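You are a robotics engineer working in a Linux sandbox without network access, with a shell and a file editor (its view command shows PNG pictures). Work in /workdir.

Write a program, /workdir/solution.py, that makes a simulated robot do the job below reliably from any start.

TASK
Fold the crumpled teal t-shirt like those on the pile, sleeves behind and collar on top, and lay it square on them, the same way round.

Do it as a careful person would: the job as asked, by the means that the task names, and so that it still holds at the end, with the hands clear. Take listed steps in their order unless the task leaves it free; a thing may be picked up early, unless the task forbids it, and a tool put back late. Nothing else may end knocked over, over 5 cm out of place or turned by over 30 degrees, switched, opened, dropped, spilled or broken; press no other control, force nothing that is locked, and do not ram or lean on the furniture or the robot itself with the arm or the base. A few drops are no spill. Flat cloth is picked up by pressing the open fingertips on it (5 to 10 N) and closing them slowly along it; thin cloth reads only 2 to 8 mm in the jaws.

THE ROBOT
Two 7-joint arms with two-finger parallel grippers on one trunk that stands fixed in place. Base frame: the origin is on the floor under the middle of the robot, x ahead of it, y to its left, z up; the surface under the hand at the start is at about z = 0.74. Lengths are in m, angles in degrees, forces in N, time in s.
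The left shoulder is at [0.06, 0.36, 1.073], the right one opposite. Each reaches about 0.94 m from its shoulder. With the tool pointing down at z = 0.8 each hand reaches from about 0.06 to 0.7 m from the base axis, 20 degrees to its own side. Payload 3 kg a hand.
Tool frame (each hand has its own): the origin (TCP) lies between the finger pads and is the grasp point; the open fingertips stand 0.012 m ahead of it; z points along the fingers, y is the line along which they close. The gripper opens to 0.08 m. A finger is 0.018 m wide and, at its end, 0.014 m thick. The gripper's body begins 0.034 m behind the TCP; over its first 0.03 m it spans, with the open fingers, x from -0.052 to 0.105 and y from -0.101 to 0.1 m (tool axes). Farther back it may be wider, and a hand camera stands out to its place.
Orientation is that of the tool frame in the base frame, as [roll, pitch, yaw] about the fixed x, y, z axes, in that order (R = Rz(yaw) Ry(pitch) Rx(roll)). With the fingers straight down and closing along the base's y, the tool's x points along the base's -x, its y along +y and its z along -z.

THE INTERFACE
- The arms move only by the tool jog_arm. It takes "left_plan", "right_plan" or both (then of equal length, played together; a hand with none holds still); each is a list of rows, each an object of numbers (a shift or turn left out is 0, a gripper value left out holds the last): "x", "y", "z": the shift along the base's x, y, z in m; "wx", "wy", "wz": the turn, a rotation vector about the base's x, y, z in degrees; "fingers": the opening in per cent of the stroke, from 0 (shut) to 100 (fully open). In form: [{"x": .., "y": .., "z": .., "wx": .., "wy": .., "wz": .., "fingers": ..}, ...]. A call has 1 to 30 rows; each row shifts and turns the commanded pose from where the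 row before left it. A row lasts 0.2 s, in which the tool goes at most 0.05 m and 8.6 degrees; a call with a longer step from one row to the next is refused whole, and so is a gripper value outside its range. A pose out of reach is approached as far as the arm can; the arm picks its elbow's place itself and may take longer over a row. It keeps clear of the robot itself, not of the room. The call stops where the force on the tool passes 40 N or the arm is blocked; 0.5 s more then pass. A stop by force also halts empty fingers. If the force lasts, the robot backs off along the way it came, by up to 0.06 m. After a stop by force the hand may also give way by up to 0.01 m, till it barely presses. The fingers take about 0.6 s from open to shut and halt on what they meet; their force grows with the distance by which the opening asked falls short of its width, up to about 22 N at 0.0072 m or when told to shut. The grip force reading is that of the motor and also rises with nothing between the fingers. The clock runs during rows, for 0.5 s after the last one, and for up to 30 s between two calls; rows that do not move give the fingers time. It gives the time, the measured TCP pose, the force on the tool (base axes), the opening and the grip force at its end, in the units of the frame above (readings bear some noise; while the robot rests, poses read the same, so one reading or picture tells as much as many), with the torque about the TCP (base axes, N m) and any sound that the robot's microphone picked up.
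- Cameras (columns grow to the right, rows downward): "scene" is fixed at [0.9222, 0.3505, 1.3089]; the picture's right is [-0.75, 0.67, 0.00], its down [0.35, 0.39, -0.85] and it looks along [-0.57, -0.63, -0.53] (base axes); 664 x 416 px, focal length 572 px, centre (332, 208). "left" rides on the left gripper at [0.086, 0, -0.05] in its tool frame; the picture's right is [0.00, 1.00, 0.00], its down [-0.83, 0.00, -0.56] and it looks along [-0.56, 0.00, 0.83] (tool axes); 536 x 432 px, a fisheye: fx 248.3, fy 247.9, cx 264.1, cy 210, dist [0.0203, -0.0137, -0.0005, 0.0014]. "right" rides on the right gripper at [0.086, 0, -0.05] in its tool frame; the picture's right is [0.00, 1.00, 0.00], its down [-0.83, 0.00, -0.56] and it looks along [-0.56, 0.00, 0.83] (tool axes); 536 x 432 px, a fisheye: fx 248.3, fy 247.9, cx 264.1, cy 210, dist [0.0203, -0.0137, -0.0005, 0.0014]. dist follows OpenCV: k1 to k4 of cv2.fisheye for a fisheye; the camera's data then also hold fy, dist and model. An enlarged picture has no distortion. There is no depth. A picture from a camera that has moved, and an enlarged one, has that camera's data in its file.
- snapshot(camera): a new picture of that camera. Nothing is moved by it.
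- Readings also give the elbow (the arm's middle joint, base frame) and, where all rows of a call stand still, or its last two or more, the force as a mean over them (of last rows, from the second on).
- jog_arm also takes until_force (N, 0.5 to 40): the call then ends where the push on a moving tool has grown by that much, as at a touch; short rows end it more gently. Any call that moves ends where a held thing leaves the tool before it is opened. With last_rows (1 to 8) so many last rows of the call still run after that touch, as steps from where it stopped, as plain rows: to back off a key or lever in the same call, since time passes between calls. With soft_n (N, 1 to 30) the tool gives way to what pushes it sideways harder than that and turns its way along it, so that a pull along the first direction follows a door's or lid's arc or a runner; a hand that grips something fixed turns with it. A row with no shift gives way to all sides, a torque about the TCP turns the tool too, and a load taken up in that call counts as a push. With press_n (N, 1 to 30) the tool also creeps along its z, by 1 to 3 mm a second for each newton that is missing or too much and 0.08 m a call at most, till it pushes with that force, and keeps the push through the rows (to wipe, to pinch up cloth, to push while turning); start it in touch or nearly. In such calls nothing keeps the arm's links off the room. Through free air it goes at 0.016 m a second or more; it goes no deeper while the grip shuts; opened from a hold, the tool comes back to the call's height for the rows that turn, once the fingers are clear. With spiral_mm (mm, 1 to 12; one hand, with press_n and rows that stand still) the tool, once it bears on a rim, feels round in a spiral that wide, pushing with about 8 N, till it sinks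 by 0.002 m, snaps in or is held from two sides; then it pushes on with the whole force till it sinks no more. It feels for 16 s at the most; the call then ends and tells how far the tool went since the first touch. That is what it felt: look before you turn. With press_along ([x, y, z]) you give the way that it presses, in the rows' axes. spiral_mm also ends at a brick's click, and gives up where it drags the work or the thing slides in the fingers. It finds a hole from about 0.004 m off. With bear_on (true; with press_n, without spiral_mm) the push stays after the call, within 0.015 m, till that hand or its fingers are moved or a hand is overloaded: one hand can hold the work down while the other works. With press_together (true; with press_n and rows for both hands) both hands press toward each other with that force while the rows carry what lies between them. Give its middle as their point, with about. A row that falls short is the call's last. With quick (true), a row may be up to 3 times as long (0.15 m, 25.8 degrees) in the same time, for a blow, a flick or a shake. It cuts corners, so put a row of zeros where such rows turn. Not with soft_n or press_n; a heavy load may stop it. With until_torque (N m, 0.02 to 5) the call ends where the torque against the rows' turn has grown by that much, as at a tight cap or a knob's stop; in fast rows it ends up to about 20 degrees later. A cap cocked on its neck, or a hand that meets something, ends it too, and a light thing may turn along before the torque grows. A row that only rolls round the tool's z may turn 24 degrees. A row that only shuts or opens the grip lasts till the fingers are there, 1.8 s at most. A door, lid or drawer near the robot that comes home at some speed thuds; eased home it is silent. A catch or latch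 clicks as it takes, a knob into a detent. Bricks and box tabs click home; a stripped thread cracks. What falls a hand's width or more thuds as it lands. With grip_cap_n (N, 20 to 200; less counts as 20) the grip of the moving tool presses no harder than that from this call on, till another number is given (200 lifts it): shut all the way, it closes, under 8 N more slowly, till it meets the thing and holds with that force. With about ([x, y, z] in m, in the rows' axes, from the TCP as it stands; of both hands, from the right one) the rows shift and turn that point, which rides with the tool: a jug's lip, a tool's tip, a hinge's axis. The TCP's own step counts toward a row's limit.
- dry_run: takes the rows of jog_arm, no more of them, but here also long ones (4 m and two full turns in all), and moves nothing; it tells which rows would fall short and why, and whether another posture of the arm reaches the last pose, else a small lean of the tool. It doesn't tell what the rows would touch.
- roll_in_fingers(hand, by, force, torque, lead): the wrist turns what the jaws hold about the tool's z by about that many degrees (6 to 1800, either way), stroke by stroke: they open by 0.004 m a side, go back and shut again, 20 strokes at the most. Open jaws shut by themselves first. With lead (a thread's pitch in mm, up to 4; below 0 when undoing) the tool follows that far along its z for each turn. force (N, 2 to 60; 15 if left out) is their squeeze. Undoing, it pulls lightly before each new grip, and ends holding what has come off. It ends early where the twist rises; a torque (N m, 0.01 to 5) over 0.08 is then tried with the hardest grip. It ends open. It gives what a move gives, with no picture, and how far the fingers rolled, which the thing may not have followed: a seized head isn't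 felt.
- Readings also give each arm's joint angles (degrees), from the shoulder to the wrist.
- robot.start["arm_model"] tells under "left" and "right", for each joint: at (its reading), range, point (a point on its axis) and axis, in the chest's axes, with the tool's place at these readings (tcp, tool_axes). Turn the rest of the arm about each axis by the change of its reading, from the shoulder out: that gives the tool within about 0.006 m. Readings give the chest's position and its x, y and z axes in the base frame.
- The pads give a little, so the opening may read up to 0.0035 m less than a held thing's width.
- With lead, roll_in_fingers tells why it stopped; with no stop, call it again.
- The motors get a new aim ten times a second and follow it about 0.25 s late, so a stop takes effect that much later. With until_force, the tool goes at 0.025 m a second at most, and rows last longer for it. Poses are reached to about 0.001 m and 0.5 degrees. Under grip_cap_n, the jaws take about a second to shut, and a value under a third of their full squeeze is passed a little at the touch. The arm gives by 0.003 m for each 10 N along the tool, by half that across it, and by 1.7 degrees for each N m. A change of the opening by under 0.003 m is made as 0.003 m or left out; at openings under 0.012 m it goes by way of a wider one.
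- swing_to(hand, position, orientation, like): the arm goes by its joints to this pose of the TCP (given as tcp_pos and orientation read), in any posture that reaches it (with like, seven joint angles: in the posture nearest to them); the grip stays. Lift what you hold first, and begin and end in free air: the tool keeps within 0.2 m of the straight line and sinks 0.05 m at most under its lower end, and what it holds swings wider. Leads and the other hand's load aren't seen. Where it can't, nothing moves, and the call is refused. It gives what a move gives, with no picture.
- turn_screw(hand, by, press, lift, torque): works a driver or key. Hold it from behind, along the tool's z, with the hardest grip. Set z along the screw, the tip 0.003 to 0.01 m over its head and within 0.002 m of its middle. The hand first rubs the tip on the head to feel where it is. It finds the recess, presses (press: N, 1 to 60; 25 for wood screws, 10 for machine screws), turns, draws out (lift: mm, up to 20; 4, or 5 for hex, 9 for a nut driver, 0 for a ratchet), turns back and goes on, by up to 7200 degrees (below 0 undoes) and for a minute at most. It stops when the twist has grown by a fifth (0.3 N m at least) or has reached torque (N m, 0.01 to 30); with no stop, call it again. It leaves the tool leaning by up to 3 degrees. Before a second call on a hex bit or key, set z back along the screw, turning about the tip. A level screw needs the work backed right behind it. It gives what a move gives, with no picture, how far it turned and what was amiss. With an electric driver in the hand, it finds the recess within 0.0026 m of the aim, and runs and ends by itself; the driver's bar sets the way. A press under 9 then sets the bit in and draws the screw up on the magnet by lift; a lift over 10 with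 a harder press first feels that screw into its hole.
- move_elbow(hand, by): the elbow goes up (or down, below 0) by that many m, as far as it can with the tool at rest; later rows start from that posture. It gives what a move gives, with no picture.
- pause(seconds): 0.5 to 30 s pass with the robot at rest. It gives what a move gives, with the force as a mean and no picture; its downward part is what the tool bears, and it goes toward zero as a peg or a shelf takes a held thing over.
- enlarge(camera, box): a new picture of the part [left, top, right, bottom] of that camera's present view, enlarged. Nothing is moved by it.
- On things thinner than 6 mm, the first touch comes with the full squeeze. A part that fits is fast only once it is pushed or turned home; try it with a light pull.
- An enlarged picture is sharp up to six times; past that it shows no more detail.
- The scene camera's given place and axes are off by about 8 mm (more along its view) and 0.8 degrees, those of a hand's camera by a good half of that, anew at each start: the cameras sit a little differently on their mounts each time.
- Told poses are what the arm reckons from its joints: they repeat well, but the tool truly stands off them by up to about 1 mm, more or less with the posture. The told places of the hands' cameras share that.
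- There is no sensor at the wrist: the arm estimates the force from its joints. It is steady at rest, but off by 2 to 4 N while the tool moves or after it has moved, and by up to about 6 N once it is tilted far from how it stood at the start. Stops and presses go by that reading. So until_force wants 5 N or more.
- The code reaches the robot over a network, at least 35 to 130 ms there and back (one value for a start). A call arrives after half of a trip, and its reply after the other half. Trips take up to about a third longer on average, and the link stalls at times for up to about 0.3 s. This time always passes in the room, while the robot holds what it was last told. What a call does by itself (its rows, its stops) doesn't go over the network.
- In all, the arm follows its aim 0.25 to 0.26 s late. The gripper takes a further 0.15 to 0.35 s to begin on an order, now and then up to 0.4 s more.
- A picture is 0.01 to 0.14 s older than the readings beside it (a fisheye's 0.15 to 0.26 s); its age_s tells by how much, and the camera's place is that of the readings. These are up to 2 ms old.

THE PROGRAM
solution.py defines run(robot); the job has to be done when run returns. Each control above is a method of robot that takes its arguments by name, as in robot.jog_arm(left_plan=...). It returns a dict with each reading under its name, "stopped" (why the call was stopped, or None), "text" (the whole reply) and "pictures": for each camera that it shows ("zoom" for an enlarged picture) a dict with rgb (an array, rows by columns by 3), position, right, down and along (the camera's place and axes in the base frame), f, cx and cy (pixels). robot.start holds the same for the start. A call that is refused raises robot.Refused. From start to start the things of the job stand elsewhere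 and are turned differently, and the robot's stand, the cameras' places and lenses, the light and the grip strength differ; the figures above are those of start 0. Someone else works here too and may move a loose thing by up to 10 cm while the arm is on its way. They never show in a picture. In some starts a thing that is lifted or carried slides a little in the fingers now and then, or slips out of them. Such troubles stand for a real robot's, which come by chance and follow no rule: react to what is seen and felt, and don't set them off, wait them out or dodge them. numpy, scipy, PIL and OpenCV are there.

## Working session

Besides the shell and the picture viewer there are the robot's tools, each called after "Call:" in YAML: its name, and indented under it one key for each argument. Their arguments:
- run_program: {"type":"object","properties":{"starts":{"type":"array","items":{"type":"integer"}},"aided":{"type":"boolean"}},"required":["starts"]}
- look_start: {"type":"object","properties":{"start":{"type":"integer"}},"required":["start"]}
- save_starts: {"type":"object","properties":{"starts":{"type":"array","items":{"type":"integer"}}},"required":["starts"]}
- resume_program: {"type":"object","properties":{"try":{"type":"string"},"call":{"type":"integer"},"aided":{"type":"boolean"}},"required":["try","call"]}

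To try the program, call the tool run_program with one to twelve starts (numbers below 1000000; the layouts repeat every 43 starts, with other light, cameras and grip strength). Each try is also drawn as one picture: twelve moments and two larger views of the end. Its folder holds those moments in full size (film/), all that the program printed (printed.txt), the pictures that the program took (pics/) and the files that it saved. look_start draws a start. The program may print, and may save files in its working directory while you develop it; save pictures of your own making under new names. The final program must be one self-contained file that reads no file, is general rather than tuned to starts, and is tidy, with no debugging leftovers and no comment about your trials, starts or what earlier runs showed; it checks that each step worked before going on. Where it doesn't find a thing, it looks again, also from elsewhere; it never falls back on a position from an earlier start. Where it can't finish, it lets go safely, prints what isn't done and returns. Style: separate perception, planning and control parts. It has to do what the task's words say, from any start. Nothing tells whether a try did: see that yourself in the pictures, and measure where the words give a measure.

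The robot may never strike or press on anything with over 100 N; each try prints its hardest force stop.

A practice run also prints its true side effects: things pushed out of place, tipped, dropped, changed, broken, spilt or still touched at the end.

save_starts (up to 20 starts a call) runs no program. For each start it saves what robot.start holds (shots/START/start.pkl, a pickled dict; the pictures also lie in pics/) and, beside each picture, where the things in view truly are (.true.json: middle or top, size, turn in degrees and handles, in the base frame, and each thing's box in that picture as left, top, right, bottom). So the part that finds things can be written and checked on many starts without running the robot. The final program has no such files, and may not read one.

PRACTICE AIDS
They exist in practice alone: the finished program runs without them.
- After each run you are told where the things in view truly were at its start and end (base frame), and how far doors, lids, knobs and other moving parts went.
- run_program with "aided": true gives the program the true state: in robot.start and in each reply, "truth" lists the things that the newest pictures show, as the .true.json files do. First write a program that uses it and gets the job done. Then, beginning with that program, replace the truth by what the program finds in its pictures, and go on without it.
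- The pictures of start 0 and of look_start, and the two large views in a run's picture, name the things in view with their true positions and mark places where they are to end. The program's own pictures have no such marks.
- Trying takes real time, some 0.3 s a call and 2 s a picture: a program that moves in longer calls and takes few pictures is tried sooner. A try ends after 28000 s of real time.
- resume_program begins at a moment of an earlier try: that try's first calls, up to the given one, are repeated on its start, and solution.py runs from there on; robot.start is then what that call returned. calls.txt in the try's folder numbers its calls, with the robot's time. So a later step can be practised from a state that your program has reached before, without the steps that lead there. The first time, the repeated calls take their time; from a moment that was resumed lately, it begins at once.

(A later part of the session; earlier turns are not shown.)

View /workdir/view/a.png

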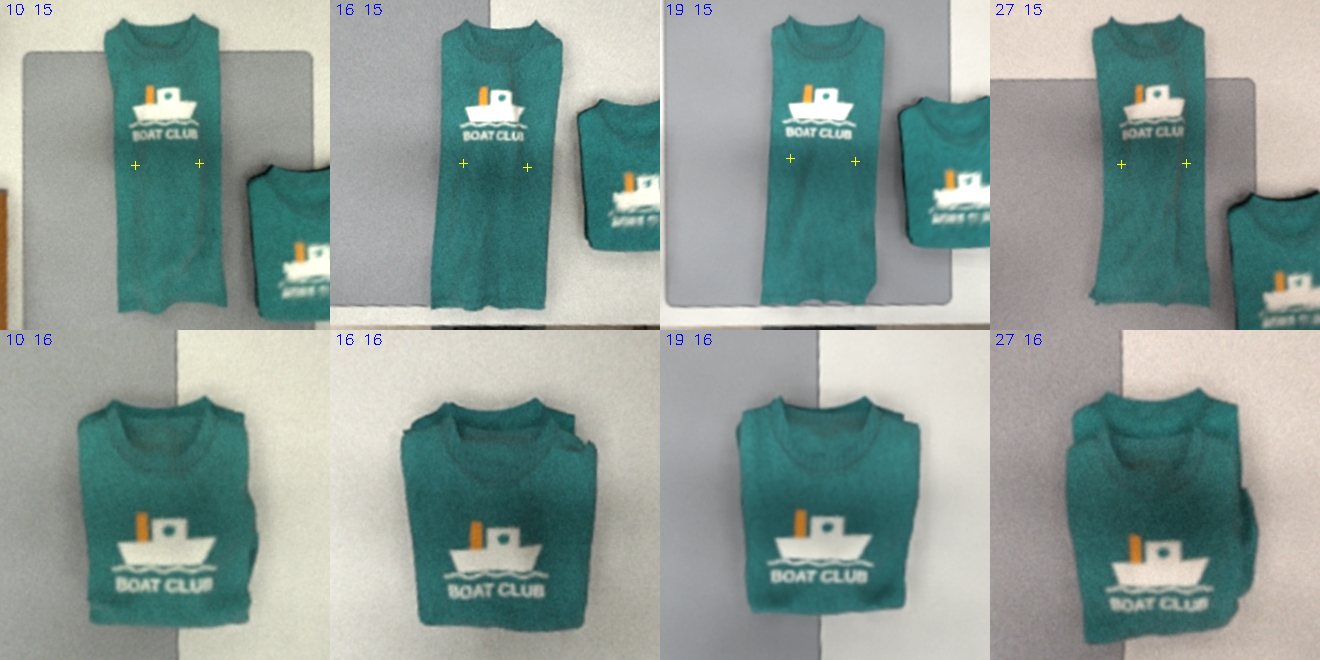

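```bash
cd /workdir; wc -l p/*.py; cat build.sh v.sh; cat p/a_head.py p/c_plan.py
```

```text
   59 p/a_head.py
  199 p/b_perc.py
  273 p/c_plan.py
  119 p/d_ctrl.py
  269 p/e_job.py
   25 p/z_dbg.py
  944 total
cat p/a_head.py p/b_perc.py p/c_plan.py p/d_ctrl.py p/e_job.py p/z_dbg.py $1 > solution.py && python3 -m py_compile solution.py
sh build.sh $1; shift
for kv in "$@"; do sed -i "s/\b${kv%%=*}\b/${kv#*=}/g" solution.py; done
"""Fold a crumpled t-shirt like those on the pile and lay it square on them.

The shirt is hung and laid down until it lies flat and face up, its sides and
then its lower half are folded under, and the packet is drawn onto the pile.
That takes both hands, so the pile is slid within their reach and back again.
"""
import pickle, time  #DBG

import cv2
import numpy as np
from scipy import ndimage, optimize
from scipy.spatial.transform import Rotation

HANDS = ("left", "right")
SIDE = {"left": 1, "right": -1}
OTHER = {"left": "right", "right": "left"}
TABLE_Z = 0.74
TOUCH_Z = TABLE_Z + 0.014  # the TCP's height when the fingertips rest on the table
SHIRT_LENGTH, SHIRT_WIDTH = 0.43, 0.31


class Trouble(Exception):
    """A step did not work out."""


def unit(v):
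    v = np.asarray(v, float)
    return v / max(np.linalg.norm(v), 1e-9)


def distance(a, b):
    return np.linalg.norm(np.subtract(a, b), axis=-1)


def heading(v):
    return float(np.degrees(np.arctan2(v[1], v[0])))


def direction(degrees):
    return np.array([np.cos(np.radians(degrees)), np.sin(np.radians(degrees))])


def wrap(degrees):
    return (degrees + 180.0) % 360.0 - 180.0


class Frame:
    """Axes on the table: v runs along a shirt towards its collar, u to the left of that."""

    def __init__(self, origin, yaw):
        self.origin, self.yaw = np.asarray(origin, float), yaw
        self.up, self.left = direction(yaw), direction(yaw + 90)

    def at(self, u, v):
        return self.origin + u * self.left + v * self.up

    def local(self, points):
        return (points - self.origin) @ np.array([self.left, self.up]).T


# ------------------------------------------------------------------ planning
# A pose is [x, y, z, yaw, lean x, lean y]: the fingers point down, turned by
# yaw, and then lean by so many degrees towards the base's x and y.
# A path is a list of {hand: pose}.

SHOULDER = {hand: np.array([0.06, 0.36 * SIDE[hand], 1.073]) for hand in HANDS}
ARM_SPAN, WRIST_OFFSET, HAND_LENGTH = (0.235, 0.708), 0.088, 0.207
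FINGERS_DOWN = Rotation.from_euler("y", 180, degrees=True)


def rotation(pose):
    lean = Rotation.from_rotvec([pose[5], -pose[4], 0], degrees=True)
    return lean * Rotation.from_euler("z", pose[3], degrees=True) * FINGERS_DOWN


def pose_of(hand, position, orientation):
    turn = Rotation.from_euler("xyz", orientation, degrees=True)
    fingers = turn.apply([0, 0, 1])
    lean = unit(fingers[:2]) * np.degrees(np.arccos(np.clip(-fingers[2], -1, 1)))
    upright = Rotation.from_rotvec([-lean[1], lean[0], 0], degrees=True) * turn
    middle = -45.0 * SIDE[hand]
    yaw = middle + wrap(heading(upright.apply([0, 1, 0])) - 90 - middle)
    return np.array([*position, yaw, *lean])


def overreach(hand, pose):
    """1 if a pose is too far for the arm, -1 if it is too near its shoulder, else 0."""
    fingers = rotation(pose).apply([0, 0, 1])
    arm = pose[:3] - HAND_LENGTH * fingers - SHOULDER[hand]
    along = arm @ fingers
    span = np.hypot(along, np.linalg.norm(arm - along * fingers) - WRIST_OFFSET)
    return int(span > ARM_SPAN[1]) - int(span < ARM_SPAN[0])


def reach_for(hand, point, yaw, lean=(0, 0), level=False):
    """The pose that reaches a point with the least extra lean; with level, both fingertips stay equally high."""
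    pose = np.array([*point, yaw, *lean], float)
    away = unit((pose[:3] - SHOULDER[hand])[:2])
    if level and abs(away @ direction(yaw)) > 0.5:
        away = direction(yaw) * np.sign(away @ direction(yaw))
    away *= overreach(hand, pose)
    while overreach(hand, pose) and np.linalg.norm(pose[4:]) < 48:
        pose[4:] += 2 * away
    return pose


def clears_table(pose):
    """Whether the gripper's body stays above fingertips that rest on the table."""
    corners = [[x, y, -0.046] for x in (-0.035, 0.105) for y in (-0.04, 0.04)] + \
              [[x, y, -0.046] for x in (-0.035, 0.035) for y in (-0.1, 0.1)]
    return rotation(pose).apply(corners)[:, 2].min() > 0.004


def yaw_margin(hand, point, yaw):
    """Degrees left to the wrist's stop."""
    middle = heading(np.asarray(point)[:2] - SHOULDER[hand][:2]) - 45 * SIDE[hand]
    return min(164 - abs(yaw - middle), 175 - abs(yaw + 45 * SIDE[hand]))


def posture(model, hand, pose, swivel):
    """Joint angles for a pose with the elbow turned outward by swivel, but not sticking out to the side."""
    rest, points, axes = (np.array(model[key]) for key in ("at", "point", "axis"))
    chest = np.array([0, 0, SHOULDER[hand][2]])
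    limit = max(abs(SHOULDER[hand][1]), SIDE[hand] * pose[1] - 0.15)

    def misfit(joints):
        turn, shift = Rotation.identity(), chest
        for k, angle in enumerate(joints - rest):
            if k == 3:
                elbow = turn.apply(points[k]) + shift
            turned = turn * Rotation.from_rotvec(axes[k] * angle, degrees=True)
            turn, shift = turned, shift + turn.apply(points[k]) - turned.apply(points[k])
        tool = turn * Rotation.from_matrix(np.transpose(model["tool_axes"]))
        outside = max(SIDE[hand] * elbow[1] - limit, 0)
        return [*1000 * (turn.apply(model["tcp"]) + shift - pose[:3]),
                *5 * (tool * rotation(pose).inv()).as_rotvec(degrees=True), 200 * outside, 0.03 * (joints[2] - swivel)]

    low, high = np.array(model["range"]).T
    inward = -SIDE[hand] * heading(pose[:3] - SHOULDER[hand])
    guess = np.clip([inward, 10, 0, 110, 0, 70, inward + SIDE[hand] * pose[3]], low + 1, high - 1)
    return optimize.least_squares(misfit, guess, bounds=(low, high), max_nfev=60).x


def look_pose(point, height, yaw):
    """Pose of the right hand with its camera over a point and looking nearly straight down."""
    pose = np.array([0, 0, 0, yaw, *(-20 * direction(yaw))], float)
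    camera = np.array([*(point + 0.02 * direction(yaw)), TABLE_Z + height])
    pose[:3] = camera - rotation(pose).apply([0.086, 0, -0.05])
    while overreach("right", pose):
        pose[:2] -= 0.01 * overreach("right", pose) * unit((pose[:3] - SHOULDER["right"])[:2])
    return pose


class Site:
    """The pile, and the parts of the table that the work uses."""

    def __init__(self, pile, size, top, edge):
        self.pile, self.size, self.top = pile, size, top
        self.home = None  # where the pile belongs, while it stands elsewhere
        self.loaded = False  # whether the shirt was taken to the pile
        self.edge = edge
        self.near_x = max(edge + 0.03, 0.44)
        self.hem_x = max(edge + 0.025, min(pile.origin[0] - 0.055, 0.45))
        self.clear_y = pile.origin[1] + size[1] / 2 + 0.04
        self.shirt = np.array([pile.origin[0], self.clear_y + 0.15])  # where to look for it

    def suits(self, frame):
        """Whether a flat shirt with this frame lies where it can be folded."""
        return abs(frame.yaw) < 7 and abs(frame.origin[1]) < 0.04 and abs(frame.origin[0] - self.hem_x) < 0.025


class Grip:
    """A place to pinch. The jaws close across yaw; inward points to more cloth."""

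    def __init__(self, hand, point, yaw, inward, lean=(0, 0), turn=0.0):
        self.hand, self.point, self.yaw, self.inward, self.lean = hand, point, yaw, inward, lean
        self.turn = turn  # how far the hand turns once the cloth hangs

    def pose(self, z, by=0.0):
        return reach_for(self.hand, [*(self.point + by), z], self.yaw, self.lean, level=True)

    def reachable(self):
        pose = self.pose(TOUCH_Z)
        return not overreach(self.hand, pose) and clears_table(pose)


def tip_grip(cloth, hand, tip, final):
    """The grip on a tip of the cloth that is to point along the heading final once it hangs."""
    outward, _ = cloth.tip(tip)
    turn = wrap(final - heading(outward))
    grips = [Grip(hand, tip - 0.012 * outward, heading(outward) + 90 * k, -outward, turn=turn) for k in range(-5, 6, 2)]

    def merit(grip):
        margin = min(yaw_margin(hand, tip, grip.yaw), yaw_margin(hand, [0.5, 0.15 * SIDE[hand]], grip.yaw + turn))
        return min(margin, 5), grip.reachable(), margin

    return max(grips, key=merit)


def pair_grips(cloth, tips, final):
    """Grips on two tips, the left hand's first; they are to point along final and its mirror image."""
    return [tip_grip(cloth, hand, tip, final * SIDE[hand]) for hand, tip in zip(HANDS, tips)]


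def can_take(grips):
    """Whether the hands reach a pair of grips without crossing."""
    return all(grip.reachable() for grip in grips) and unit(grips[0].point - grips[1].point)[1] > -0.45


def hanging_grip(cloth, first=None):
    """The grip by which the right hand hangs the shirt: a given tip, else the sharpest on its own side."""
    rim = cloth.rim[::3]
    rim = sorted(rim, key=lambda p: cloth.tip(p)[1] + (p[1] < cloth.middle[1]), reverse=True)
    for tip in ([] if first is None else [first]) + rim:
        grip = tip_grip(cloth, "right", tip, 90)
        if grip.reachable():
            return grip
    raise Trouble("the shirt is out of reach")


def apex_pair(cloth):
    """Of a shirt folded along its diagonal: two neighbouring corners, and whether they are the hem's."""
    left, right = cloth.farthest([0, 1]), cloth.farthest([0, -1])
    apex = cloth.farthest([1, 0])
    for pair in ((left, apex), (apex, right)):
        if abs(distance(*pair) - SHIRT_WIDTH) < 0.04 and cloth.off_rim(*pair) < 0.022:
            return pair, True
    if distance(apex, right) > distance(apex, left):
        return (cloth.farthest([1, 0.4]), right), False
    return (left, cloth.farthest([1, -0.4])), False


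def trailing_paths(site, grip):
    """Two paths: hang the shirt from one hand, then trail it out to the left."""
    x, y, yaw = site.near_x + 0.1, site.clear_y, grip.yaw + grip.turn
    lift = [grip.pose(TOUCH_Z + 0.2, [0, 0.03]), reach_for(grip.hand, [x, y + 0.1, TABLE_Z + 0.54], grip.yaw)]
    lay = [reach_for(grip.hand, [x, y + aside, TABLE_Z + up], yaw) for aside, up in ((0.1, 0.54), (0, 0.48), (0.5, 0.025))]
    return [{grip.hand: pose} for pose in lift], [{grip.hand: pose} for pose in lay]


def laying_paths(site, grips, y, drop, sense, end_x):
    """Two paths: hang the shirt between the hands, then lay it down moving along sense * x to end_x."""
    left, right = (grip.point for grip in grips)
    half = (distance(left, right) - 0.01) / 2

    def held(middle, z, share=1.0):
        across = direction(90 + (1 - share) * wrap(heading(left - right) - 90))
        return {g.hand: reach_for(g.hand, [*(middle + SIDE[g.hand] * half * across), z], g.yaw + share * g.turn)
                for g in grips}

    start, middle = (left + right) / 2, np.array([site.near_x + 0.13, y])
    lift = [held(start + (middle - start) * t, TOUCH_Z + 0.08 + drop * t, t) for t in (0, 0.33, 0.67, 1)]
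    high, x = TABLE_Z + drop + 0.03, max(end_x - sense * (drop + 0.04), site.edge + 0.01)
    while any(overreach(hand, pose) or np.linalg.norm(pose[4:]) > 44 for hand, pose in held([x, y], high).items()):
        x += 0.005 * np.sign(middle[0] - x)
    line = np.linspace([x, y, high], [end_x, y, TOUCH_Z + 0.006], 5)
    return lift, [held(p[:2], p[2]) for p in line]


def side_fold(cloth, frame, far, widths):
    """Grips and paths that fold one side under, along a line with these half widths at hem and shoulder."""
    near, inward = OTHER[far], -SIDE[far] * frame.left
    u_hem, u_shoulder = SIDE[far] * np.asarray(widths)
    shoulder = frame.at(u_shoulder, cloth.span(frame, u=0.93 * u_shoulder)[1] - 0.014)
    hem = frame.at(u_hem, cloth.span(frame, u=u_hem)[0] + 0.013)
    grips = [Grip(far, shoulder, frame.yaw - 180 * SIDE[far], -frame.up), Grip(near, hem, frame.yaw, frame.up)]
    lifts = {far: 0.125, near: 0.175 - widths[0]}

    def at(aside, up, share=0.0, rise=0.0):
        return {g.hand: g.pose(TOUCH_Z + up + rise * lifts[g.hand], (aside + share * lifts[g.hand]) * inward) for g in grips}

    fold = [at(0, 0, 0.375, 0.5), at(0, 0, 0.75, 1), at(0.035, 0, 0.95, 1), at(0.02, 0.022), at(0.006, 0.008)]
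    return grips, fold, [at(-0.015, 0.018), at(-0.02, 0.11)]


def stacking(site, strip, frame):
    """Grips and paths that hang the strip from its middle and lay it, doubled, on the pile."""
    length = site.size[0] - 0.006
    v = frame.local(strip.rim)[:, 1].max() - length
    edges = strip.span(frame, v=v)
    crease = Frame(frame.at(np.mean(edges), v), frame.yaw)
    half = max(np.ptp(edges) / 2 - 0.036, 0.049)  # so far in that the jaws also hold the flaps beneath
    grips = [Grip(hand, crease.at(SIDE[hand] * half, 0), crease.yaw - 90 * SIDE[hand], np.zeros(2),
                  lean=-14 * SIDE[hand] * crease.left) for hand in HANDS]

    def at(place, ahead, up):
        for lean in sorted(range(-20, 42, 2), key=abs):
            poses = {hand: np.array([*place.at(SIDE[hand] * half, ahead), TOUCH_Z + up, place.yaw - 90 * SIDE[hand],
                                     *(lean * place.up - 14 * SIDE[hand] * place.left)]) for hand in HANDS}
            if not any(overreach(hand, pose) for hand, pose in poses.items()):
                return poses
        raise Trouble("the pile is out of the hands' reach")

    pile, rise, hang = site.pile, site.top - TABLE_Z, length - 0.025
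    end = 0.028 - site.size[0] / 2
    carry = [at(crease, 0.01, 0.1), at(crease, 0.02, rise + hang + 0.015), at(pile, end + hang, rise + hang + 0.015),
             at(pile, end + 0.55 * hang, rise + 0.55 * hang), at(pile, end + 0.02, rise + 0.04), at(pile, end, rise + 0.014)]
    return grips, carry, [at(pile, end - 0.02, rise + 0.024), at(pile, end - 0.025, rise + 0.11)]


def beside(site, strip):
    """Where both hands reach the pile: next to the strip, and not too far out."""
    x = site.pile.origin[0] if site.pile.origin[0] < 0.675 else 0.645
    return np.array([x, strip.rim[np.abs(strip.rim[:, 0] - x) < 0.13, 1].min() - 0.025 - site.size[1] / 2])


def pushing_paths(site, towards, by, loaded):
    """The hand that can push the pile farthest; its paths down beside the pile, forward and away; how far it gets.

    Under a loaded pile the fingers lean, so that the hand stays clear of the shirt on top."""
    lean, gap, low = (40, 0.015, TOUCH_Z + 0.007) if loaded else (0, 0.009, TOUCH_Z + 0.004)
    touch = site.pile.origin - towards * (np.abs(towards) @ site.size / 2 + gap)
    yaw = wrap(heading(towards) + 180)

    def at(hand, ahead, z):
        turns = max((yaw - 360, yaw, yaw + 360), key=lambda y: yaw_margin(hand, touch, y))
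        return reach_for(hand, [*(touch + ahead * towards), z], turns, lean * towards, level=True)

    def range_of(hand):
        for ahead in np.arange(-0.02, by + 0.01, 0.01):
            pose = at(hand, ahead, low)
            extra = pose[4:] - lean * towards
            if overreach(hand, pose) or np.linalg.norm(extra) > (3 if loaded else 15) or extra @ towards > 8:
                return ahead - 0.01
        return by

    hand = max(("right", "left"), key=range_of)
    by = range_of(hand)
    if by <= 0:
        raise Trouble("the pile is out of reach")
    legs = ([(-0.02, 0.14), (-0.02, 0.06)], [(-0.02, 0)], [(by / 2, 0), (by, 0)], [(by - 0.02, 0.005), (by - 0.02, 0.14)])
    return hand, [[{hand: at(hand, ahead, low + up)} for ahead, up in leg] for leg in legs], by
```

```bash
cd /workdir; cat p/d_ctrl.py p/z_dbg.py
```

```text
# ------------------------------------------------------------------- control

ROW_KEYS = ("x", "y", "z", "wx", "wy", "wz")
FULLY_OPEN = 0.08
PARK = {hand: np.array([0.36, 0.06 + 0.36 * SIDE[hand], 1.1, -45 * SIDE[hand], 0, 0]) for hand in HANDS}


class Arms:
    """Moves the two arms along paths and keeps their newest readings."""

    def __init__(self, robot):
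        self.robot = robot
        self.state = robot.start
        self.mount_error = np.zeros(6)

    def pose(self, hand):
        return pose_of(hand, self.state[hand + "_tcp_pos"], self.state[hand + "_orientation"])

    def holds(self, hand):
        return 0.0004 < self.state[hand + "_grip_width"] < 0.015

    def jog(self, plans, **options):
        self.state = self.robot.jog_arm(**{hand + "_plan": rows for hand, rows in plans.items()}, **options)
        log(self, options)  #DBG
        if self.state["stopped"] and "until_force" not in options:
            raise Trouble(self.state["stopped"])

    def follow(self, path, step=0.045, opening=None, **options):
        """Takes the hands along a path in rows of at most step."""
        here = {hand: self.pose(hand) for hand in path[0]}
        plans = {hand: [] for hand in here}
        for goals in path:
            moves = {hand: goals[hand] - here[hand] for hand in here}
            count = max(int(np.ceil(max(np.linalg.norm(m[:3]) / step, np.linalg.norm(m[3:]) / 8.3, 1)))
                        for m in moves.values())
            for hand, move in moves.items():
                for _ in range(count):
                    after = here[hand] + move / count
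                    turn = (rotation(after) * rotation(here[hand]).inv()).as_rotvec(degrees=True)
                    row = dict(zip(ROW_KEYS, map(float, [*move[:3] / count, *turn])))
                    plans[hand].append(row if opening is None else dict(row, fingers=100 * opening / FULLY_OPEN))
                    here[hand] = after
        for first in range(0, len(plans[hand]), 30):
            self.jog({hand: rows[first:first + 30] for hand, rows in plans.items()}, **options)
            if self.state["stopped"]:
                return
        for hand, goal in here.items():
            if distance(self.pose(hand)[:3], goal[:3]) > 0.015:
                raise Trouble(f"the {hand} arm fell short")

    def open(self, hands, opening):
        self.jog({hand: [{"fingers": 100 * opening / FULLY_OPEN}] for hand in hands})

    def rise(self, hands, z):
        poses = {hand: self.pose(hand) for hand in hands}
        self.follow([{hand: reach_for(hand, [*p[:2], max(z, p[2])], p[3], p[4:]) for hand, p in poses.items()}])

    def travel(self, hand, pose, swivel=0):
        """Swings an arm through free air into a posture that keeps its elbow off the room and the other arm."""
        joints = posture(self.robot.start["arm_model"][hand], hand, pose, swivel)
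        try:
            self.state = self.robot.swing_to(hand=hand, position=pose[:3].tolist(), like=joints.tolist(),
                                             orientation=rotation(pose).as_euler("xyz", degrees=True).tolist())
        except self.robot.Refused:
            self.follow([{hand: pose}])
        log(self, f'swing {hand} {joints.round().tolist()} ' + str(np.round(self.state[hand + "_joint angles"]).tolist()))  #DBG
        if self.state["stopped"]:
            raise Trouble(self.state["stopped"])

    def park(self, hand):
        if distance(self.pose(hand)[:3], PARK[hand][:3]) > 0.02:
            self.travel(hand, PARK[hand])

    def pinch(self, grips, opening, floor=TOUCH_Z, swivel=0):
        """Presses the open fingertips on the cloth and closes them; after a miss, tries further in."""
        mark(*[g.point for g in grips])  #DBG
        order = sorted(grips, key=lambda grip: grip.point[0] + 0.1 * (grip.hand == "right"), reverse=True)
        if order[0].hand == "left":
            self.park("right")
        for grip in order:
            self.travel(grip.hand, grip.pose(floor + 0.13), swivel)
        self.follow([{grip.hand: grip.pose(floor + 0.04) for grip in grips}], step=0.025, opening=opening)
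        for depth in (0, 0.008, 0.016):
            self.follow([{grip.hand: grip.pose(floor + 0.007, depth * grip.inward) for grip in grips}], until_force=12)
            self.jog({grip.hand: [{}] * 4 + [{"fingers": 0}] for grip in grips}, press_n=7)
            note('  pinch', {g.hand: (self.pose(g.hand).round(3).tolist(), self.state[g.hand + "_grip_width"]) for g in grips})  #DBG
            grips = [grip for grip in grips if not self.holds(grip.hand)]
            if not grips:
                return
            self.follow([{grip.hand: grip.pose(floor + 0.025) for grip in grips}], opening=opening)
        raise Trouble("the fingers caught no cloth")

    def shake(self, axis, stroke=0.14):
        steps = [stroke / 2, -stroke, stroke, -stroke, stroke, -stroke / 2]
        self.jog({hand: [{axis: step} for step in steps] for hand in HANDS}, quick=True)

    def let_go(self, floor=TOUCH_Z):
        """Lowers what the hands still hold, opens them and takes them away."""
        holding = [hand for hand in HANDS if self.holds(hand)]
        poses = {hand: self.pose(hand) for hand in holding}
        if any(pose[2] > floor + 0.1 for pose in poses.values()):
            self.follow([{hand: reach_for(hand, [*p[:2], floor + 0.1], p[3]) for hand, p in poses.items()}])
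        self.open(HANDS, 0.03)
        self.rise(HANDS, floor + 0.13)
        for hand in sorted(HANDS, key=lambda hand: self.pose(hand)[0]):
            self.park(hand)

    def look(self, point, height=0.45, yaw=175):
        """A picture from above a point, taken by the right hand's camera."""
        for hand in ("right", "left") if self.pose("left")[0] > self.pose("right")[0] + 0.15 else ("left",):
            self.park(hand)
        self.travel("right", look_pose(np.asarray(point), height, yaw))
        self.open(["right"], FULLY_OPEN)
        reply = self.robot.snapshot(camera="right")
        picture = remounted(reply["pictures"]["right"], self.mount_error)
        keep(None, dict(reply, pictures={'right': dict(picture, centre=np.round(point, 2))}), 'right')  #DBG
        return picture

T0 = time.time(); COUNT = [0]  #DBG
def log(arms, options):  #DBG
    l = arms.state  #DBG
    open('log.txt', 'a').write(f"t={l['time']} wall={time.time()-T0:.0f} {options} stop={l['stopped']} " + ' '.join(f"{h[0]}:{arms.pose(h).round(3).tolist()} w={l[h+'_grip_width']} g={l[h+'_finger_force']} E={np.round(l[h+'_elbow'],2).tolist()} q3={l[h+'_joint angles'][2]}" for h in HANDS) + ' ' + ' | '.join(x for x in l['text'].split('\n') if not x.startswith(('time', 'left_', 'right_', 'chest', 'left joints', 'right joints')))[:300] + '\n')  #DBG
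def keep(name, reply, cam):  #DBG
    COUNT[0] += name is None; LAST.update(reply)  #DBG
    pickle.dump(dict(reply['pictures'][cam], truth=reply.get('truth')), open(f'{name or COUNT[0]}.pkl', 'wb'))  #DBG
def side_shot(arms, name):  #DBG
    keep(name, arms.robot.snapshot(camera='scene'), 'scene')  #DBG
def truth(arms):  #DBG
    for t in LAST.get('truth') or []:  #DBG
        if t['name'] == 'teal t-shirt': return t  #DBG
def mark(*marks):  #DBG
    name = f'{COUNT[0]}.marks'  #DBG
    old = pickle.load(open(name, 'rb')) if name in MARKED else []  #DBG
    MARKED.add(name); pickle.dump(old + [np.array(m) for m in marks], open(name, 'wb'))  #DBG
MARKED = set(); LAST = {}  #DBG
def note(*a):  #DBG
    open('notes.txt', 'a').write(f'[{COUNT[0]}] ' + ' '.join(str(np.round(x, 3).tolist() if isinstance(x, (np.ndarray, float)) else x) for x in a) + '\n')  #DBG

_run = run  #DBG
def run(robot):  #DBG
    try: (globals().get('main') or _run)(robot)  #DBG
    except Exception as e:  #DBG
        import traceback; note(traceback.format_exc()); print(repr(e)[:100])  #DBG
```

```bash
cd /workdir; cat p/e_job.py
```

```text
# ------------------------------------------------------------------- the job

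VIEWPOINTS = ((0.58, -0.4), (0.58, -0.1), (0.58, 0.15), (0.45, -0.6))
LYING_Z = TABLE_Z + 0.01   # the height of the outline of a spread shirt,
FOLDED_Z = TABLE_Z + 0.025  # of the pile,
PILE_Z = TABLE_Z + 0.045    # of the pile's top,
STACK_Z = TABLE_Z + 0.06    # and of a folded shirt on that


def survey(arms):
    """Finds the pile and the table's edge, and calibrates the camera on the pile's print."""
    for point in VIEWPOINTS:
        pile = find_folded(arms.look(point, 0.5), PILE_Z, point, 0.45)
        if pile is None:
            continue
        pictures, pixels = [], []
        for aside, height, yaw in ((0, 0.45, 175), (0.2, 0.42, 175), (0.2, 0.42, 0), (0, 0.42, 0)):
            picture = arms.look(pile.middle + [0, aside], height, yaw)
            seen = find_folded(picture, PILE_Z, pile.middle, 0.06)
            if seen is not None:
                pictures.append(picture)
                pixels.append(project(picture, np.array([*seen.print_middle, PILE_Z])))
        if len(pictures) < 3:
            continue
        error, print_middle, misfit = calibrate(pictures, pixels, [*pile.print_middle, PILE_Z])
        pictures = [remounted(picture, error) for picture in pictures]
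        pile = find_folded(pictures[0], FOLDED_Z, pile.middle, 0.06)
        if pile is None or misfit > 2:
            continue
        frame, size = pile.box()
        edges = [front_edge(picture, frame.at(u, -size[0] / 2 - 0.04)) for picture in pictures[:2] for u in (0, 0.15, 0.3)]
        edges = [edge for edge in edges if edge is not None]
        note('cal', len(pictures), error * 1000, print_middle, misfit, 'pile', frame.origin, frame.yaw, size, 'edges', np.array(edges))  #DBG
        if edges:
            arms.mount_error = error
            return Site(frame, size, print_middle[2], float(np.median(edges)))
    raise Trouble("the pile was not found")


def see_shirt(arms, site, z=LYING_Z, height=0.45):
    """The shirt, seen from about straight above it."""
    points = [site.shirt, *VIEWPOINTS]
    for _ in range(len(points) + 2):
        point = points.pop(0)
        picture = arms.look(point, height)
        if site.home is None:
            pile = find_folded(picture, FOLDED_Z, site.pile.origin, 0.13)
            if pile is not None and distance(pile.box()[0].origin, site.pile.origin) > 0.03:
                site.pile = pile.box()[0]
        found = find_cloths(picture, z, footprint(picture, z, site.pile, site.size + 0.02, site.top))
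        if found:
            site.shirt = found[0].middle
            if distance(site.shirt, point) < 0.1:
                return found[0]
            points.insert(0, site.shirt)
        if not points:
            break
    raise Trouble("the shirt was not found")


def see_pile(arms, site, hidden=None):
    """The pile with whatever lies on it, or None if that does not look like folded shirts."""
    z = STACK_Z if site.loaded else FOLDED_Z
    for aside in (0, 0.08):
        pile = find_folded(arms.look(site.pile.origin + [0, aside], 0.45), z, site.pile.origin, 0.16, hidden)
        if pile is not None and np.abs(pile.box()[1] - site.size).max() < 0.04:
            return pile
    return None


def trail_out(arms, site, grip, floor=TOUCH_Z):
    """Hangs the shirt from one hand and lays it out lengthwise: its far end is then a corner."""
    arms.pinch([grip], 0.034, floor)
    lift, lay = trailing_paths(site, grip)
    arms.follow(lift)
    arms.travel(grip.hand, lay[0][grip.hand])
    arms.follow(lay[1:])
    arms.open([grip.hand], 0.022)
    arms.rise([grip.hand], TOUCH_Z + 0.11)
    site.shirt = np.array([site.near_x + 0.1, site.clear_y + 0.28])


def lay_out(arms, site, grips, y, drop, sense, end_x, shake=True):
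    """Hangs the shirt between the hands and lays it down again."""
    if not can_take(grips):
        raise Trouble("the hands cannot take these corners")
    lift, lay = laying_paths(site, grips, y, drop, sense, end_x)
    arms.pinch(grips, 0.028)
    arms.follow(lift)
    for axis in "zx" if shake else "":
        arms.shake(axis)
    arms.follow(lay[:1])
    arms.follow(lay[1:])
    arms.open(HANDS, 0.022)
    arms.rise(HANDS, TOUCH_Z + 0.11)
    site.shirt = np.array([end_x - sense * drop / 2, y])


def lay_by_hem(arms, site, grips):
    lay_out(arms, site, grips, 0, SHIRT_LENGTH, -1, site.hem_x + 0.01)


def spread(arms, site):
    """Gets the shirt flat and face up with its collar away from the robot; returns it and its frame."""
    state, hem_tries = "heap", 0
    for _ in range(16):
        cloth = see_shirt(arms, site)
        hem = find_hem(cloth)
        frame = flat_frame(cloth, hem) if hem and cloth.printed else None
        if frame and site.suits(frame):
            return cloth, frame
        y = min(site.clear_y + 0.325, 0)
        note('spread', state, 'hem', hem and np.array(hem), 'printed', cloth.printed, 'area', cloth.area)  #DBG
        try:
            if hem:
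                face_down = not cloth.printed and cloth.area > 0.9 * SHIRT_LENGTH * SHIRT_WIDTH
                corners = hem[::-1] if face_down else hem
                grips = pair_grips(cloth, corners, 135)
                if can_take(grips) and hem_tries < 3:
                    state, hem_tries = "heap", hem_tries + 1
                    lay_by_hem(arms, site, grips)
                else:
                    state, hem_tries = "long", 0
                    trail_out(arms, site, hanging_grip(cloth, corners[0]))
            elif state == "heap":
                state, hem_tries = "long", 0
                trail_out(arms, site, hanging_grip(cloth))
            elif state == "long":
                state = "triangle"
                grips = pair_grips(cloth, (cloth.farthest([0, 1]), cloth.farthest([0, -1])), 90)
                lay_out(arms, site, grips, y, 0.27, -1, site.near_x + 0.04, shake=False)
            else:
                state = "heap"
                corners, is_hem = apex_pair(cloth)
                if is_hem:
                    lay_by_hem(arms, site, pair_grips(cloth, corners, 135))
                else:
                    lay_out(arms, site, pair_grips(cloth, corners, 90), y, 0.32, 1, site.near_x + 0.34)
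        except Trouble as trouble:
            print(f"Spreading the shirt again: {trouble}.")
            note('trouble', trouble)  #DBG
            state = "heap"
            arms.let_go()
    raise Trouble("the shirt would not lie flat")


def handle(arms, plan, opening, swivel=0):
    """Pinches, carries, lets go and brushes off the cloth."""
    grips, carry, leave = plan
    arms.pinch(grips, opening, swivel=swivel)
    arms.follow(carry, step=0.025)
    arms.open(HANDS, 0.017)
    arms.follow(leave)


def fold_sides(arms, site, cloth, frame):
    """Folds both sides under, sleeves and all; returns the strip that is left."""
    half = site.size[1] / 2
    for far in ("right", "left"):
        handle(arms, side_fold(cloth, frame, far, (half - 0.002, half - 0.006)), 0.03, swivel=35)
        before, cloth = cloth, see_shirt(arms, site)
        frame = Frame(frame.at(frame.local(cloth.print_middle)[0] - frame.local(before.print_middle)[0], 0), frame.yaw)
        sides = np.array([cloth.span(frame, v=v) for v in np.linspace(0.04, 0.36, 5)])
        note('  own', [frame.local(np.array(c[:2])).round(3).tolist() for c in (truth(arms) or {}).get('own_corners', [])])  #DBG
        note('sides', sides.T)  #DBG
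        if not cloth.printed or np.abs(np.abs(sides[:, int(far == "left")]) - half).max() > 0.035:
            raise Trouble(f"the {far} side did not fold under")
    return cloth


def slide_pile(arms, site, goal, axes, hidden=None):
    """Pushes the pile to a goal, along one axis after the other."""
    for axis in axes:
        towards = np.eye(2)[axis] * np.sign((goal - site.pile.origin)[axis])
        for _ in range(4):
            by = (goal - site.pile.origin) @ towards
            if by < 0.015:
                break
            hand, (approach, lower, push, leave), by = pushing_paths(site, towards, by, site.loaded)
            if hand == "left":
                arms.park("right")
            arms.travel(hand, approach[0][hand])
            arms.follow(approach[1:], opening=FULLY_OPEN)
            arms.follow(lower, until_force=12)
            if arms.state["stopped"]:
                arms.follow(approach[:1])
            else:
                arms.follow(push, step=0.015)
                site.pile = Frame(site.pile.origin + by * towards, site.pile.yaw)
                arms.follow(leave)
            seen = see_pile(arms, site, hidden)
            site.pile = site.pile if seen is None else seen.box()[0]
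            note('pushed', hand, towards, by, site.pile.origin, site.pile.yaw, seen is not None)  #DBG
    if distance(site.pile.origin, goal) > 0.035:
        raise Trouble("the pile did not slide where it should")


def stack(arms, site, strip):
    """Fetches the pile, folds the strip in half and lays it on top."""
    pile = see_pile(arms, site)
    if pile is None:
        raise Trouble("the pile was not found again")
    site.home = site.pile = pile.box()[0]
    slide_pile(arms, site, beside(site, strip), (1, 0), morph(strip.mask, cv2.MORPH_DILATE, 0.006))
    strip = see_shirt(arms, site)
    plan = stacking(site, strip, strip_frame(strip))
    site.loaded = True
    handle(arms, plan, 0.07)
    check_stack(arms, site)


def check_stack(arms, site):
    """Makes sure that the shirt lies square on the pile with nothing sticking out."""
    top = see_pile(arms, site)
    if top is None:
        raise Trouble("the shirt does not lie folded on the pile")
    u, v = site.pile.local(top.rim).T
    T = [t for t in LAST.get('truth') or [] if 'shirt' in t['name']]  #DBG
    if T and 'corners' in T[0]: F = Frame(T[1]['centre'][:2], site.pile.yaw); note('  truth', F.local(np.array(T[0]['corners'])[:, :2]), 'own', F.local(np.array(T[0]['own_corners'])[:, :2]), 'neck', F.local(np.array(T[0]['neck'][:2])), T[0]['top_z'], 'est', F.local(site.pile.origin))  #DBG
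    note('stacked', np.array([u.min(), u.max(), v.min(), v.max()]), site.pile.local(top.print_middle), top.area / top.box()[1].prod())  #DBG
    if np.abs(u).max() > site.size[1] / 2 + 0.02 or np.abs(v).max() > site.size[0] / 2 + 0.025:
        raise Trouble("the shirt sticks out over the pile")


def return_pile(arms, site):
    if site.home is not None:
        slide_pile(arms, site, site.home.origin, (0, 1))
        site.home = None


def unstack(arms, site):
    """Takes the shirt off the pile again."""
    if site.loaded:
        site.loaded = False
        trail_out(arms, site, Grip("right", site.pile.at(0, -0.03), site.pile.yaw + 90, site.pile.up), site.top + 0.014)


def attempt(arms, site):
    """One go at the whole job; returns what went wrong, or None."""
    try:
        return_pile(arms, site)
        unstack(arms, site)
        stack(arms, site, fold_sides(arms, site, *spread(arms, site)))
        return_pile(arms, site)
        check_stack(arms, site)
    except Trouble as trouble:
        note('TROUBLE', trouble)  #DBG
        arms.let_go(site.top if site.loaded else TOUCH_Z)
        return trouble
    return None


def run(robot):
    arms = Arms(robot)
    try:
        site = survey(arms)
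        for _ in range(ATTEMPTS):
            trouble = attempt(arms, site)
            if trouble is None:
                break
            print(f"Starting over: {trouble}.")
        else:
            return_pile(arms, site)
            raise trouble
        print("The shirt lies folded on the pile.")
    except Trouble as trouble:
        print(f"The shirt is not folded neatly on the pile: {trouble}.")
    arms.let_go()
```

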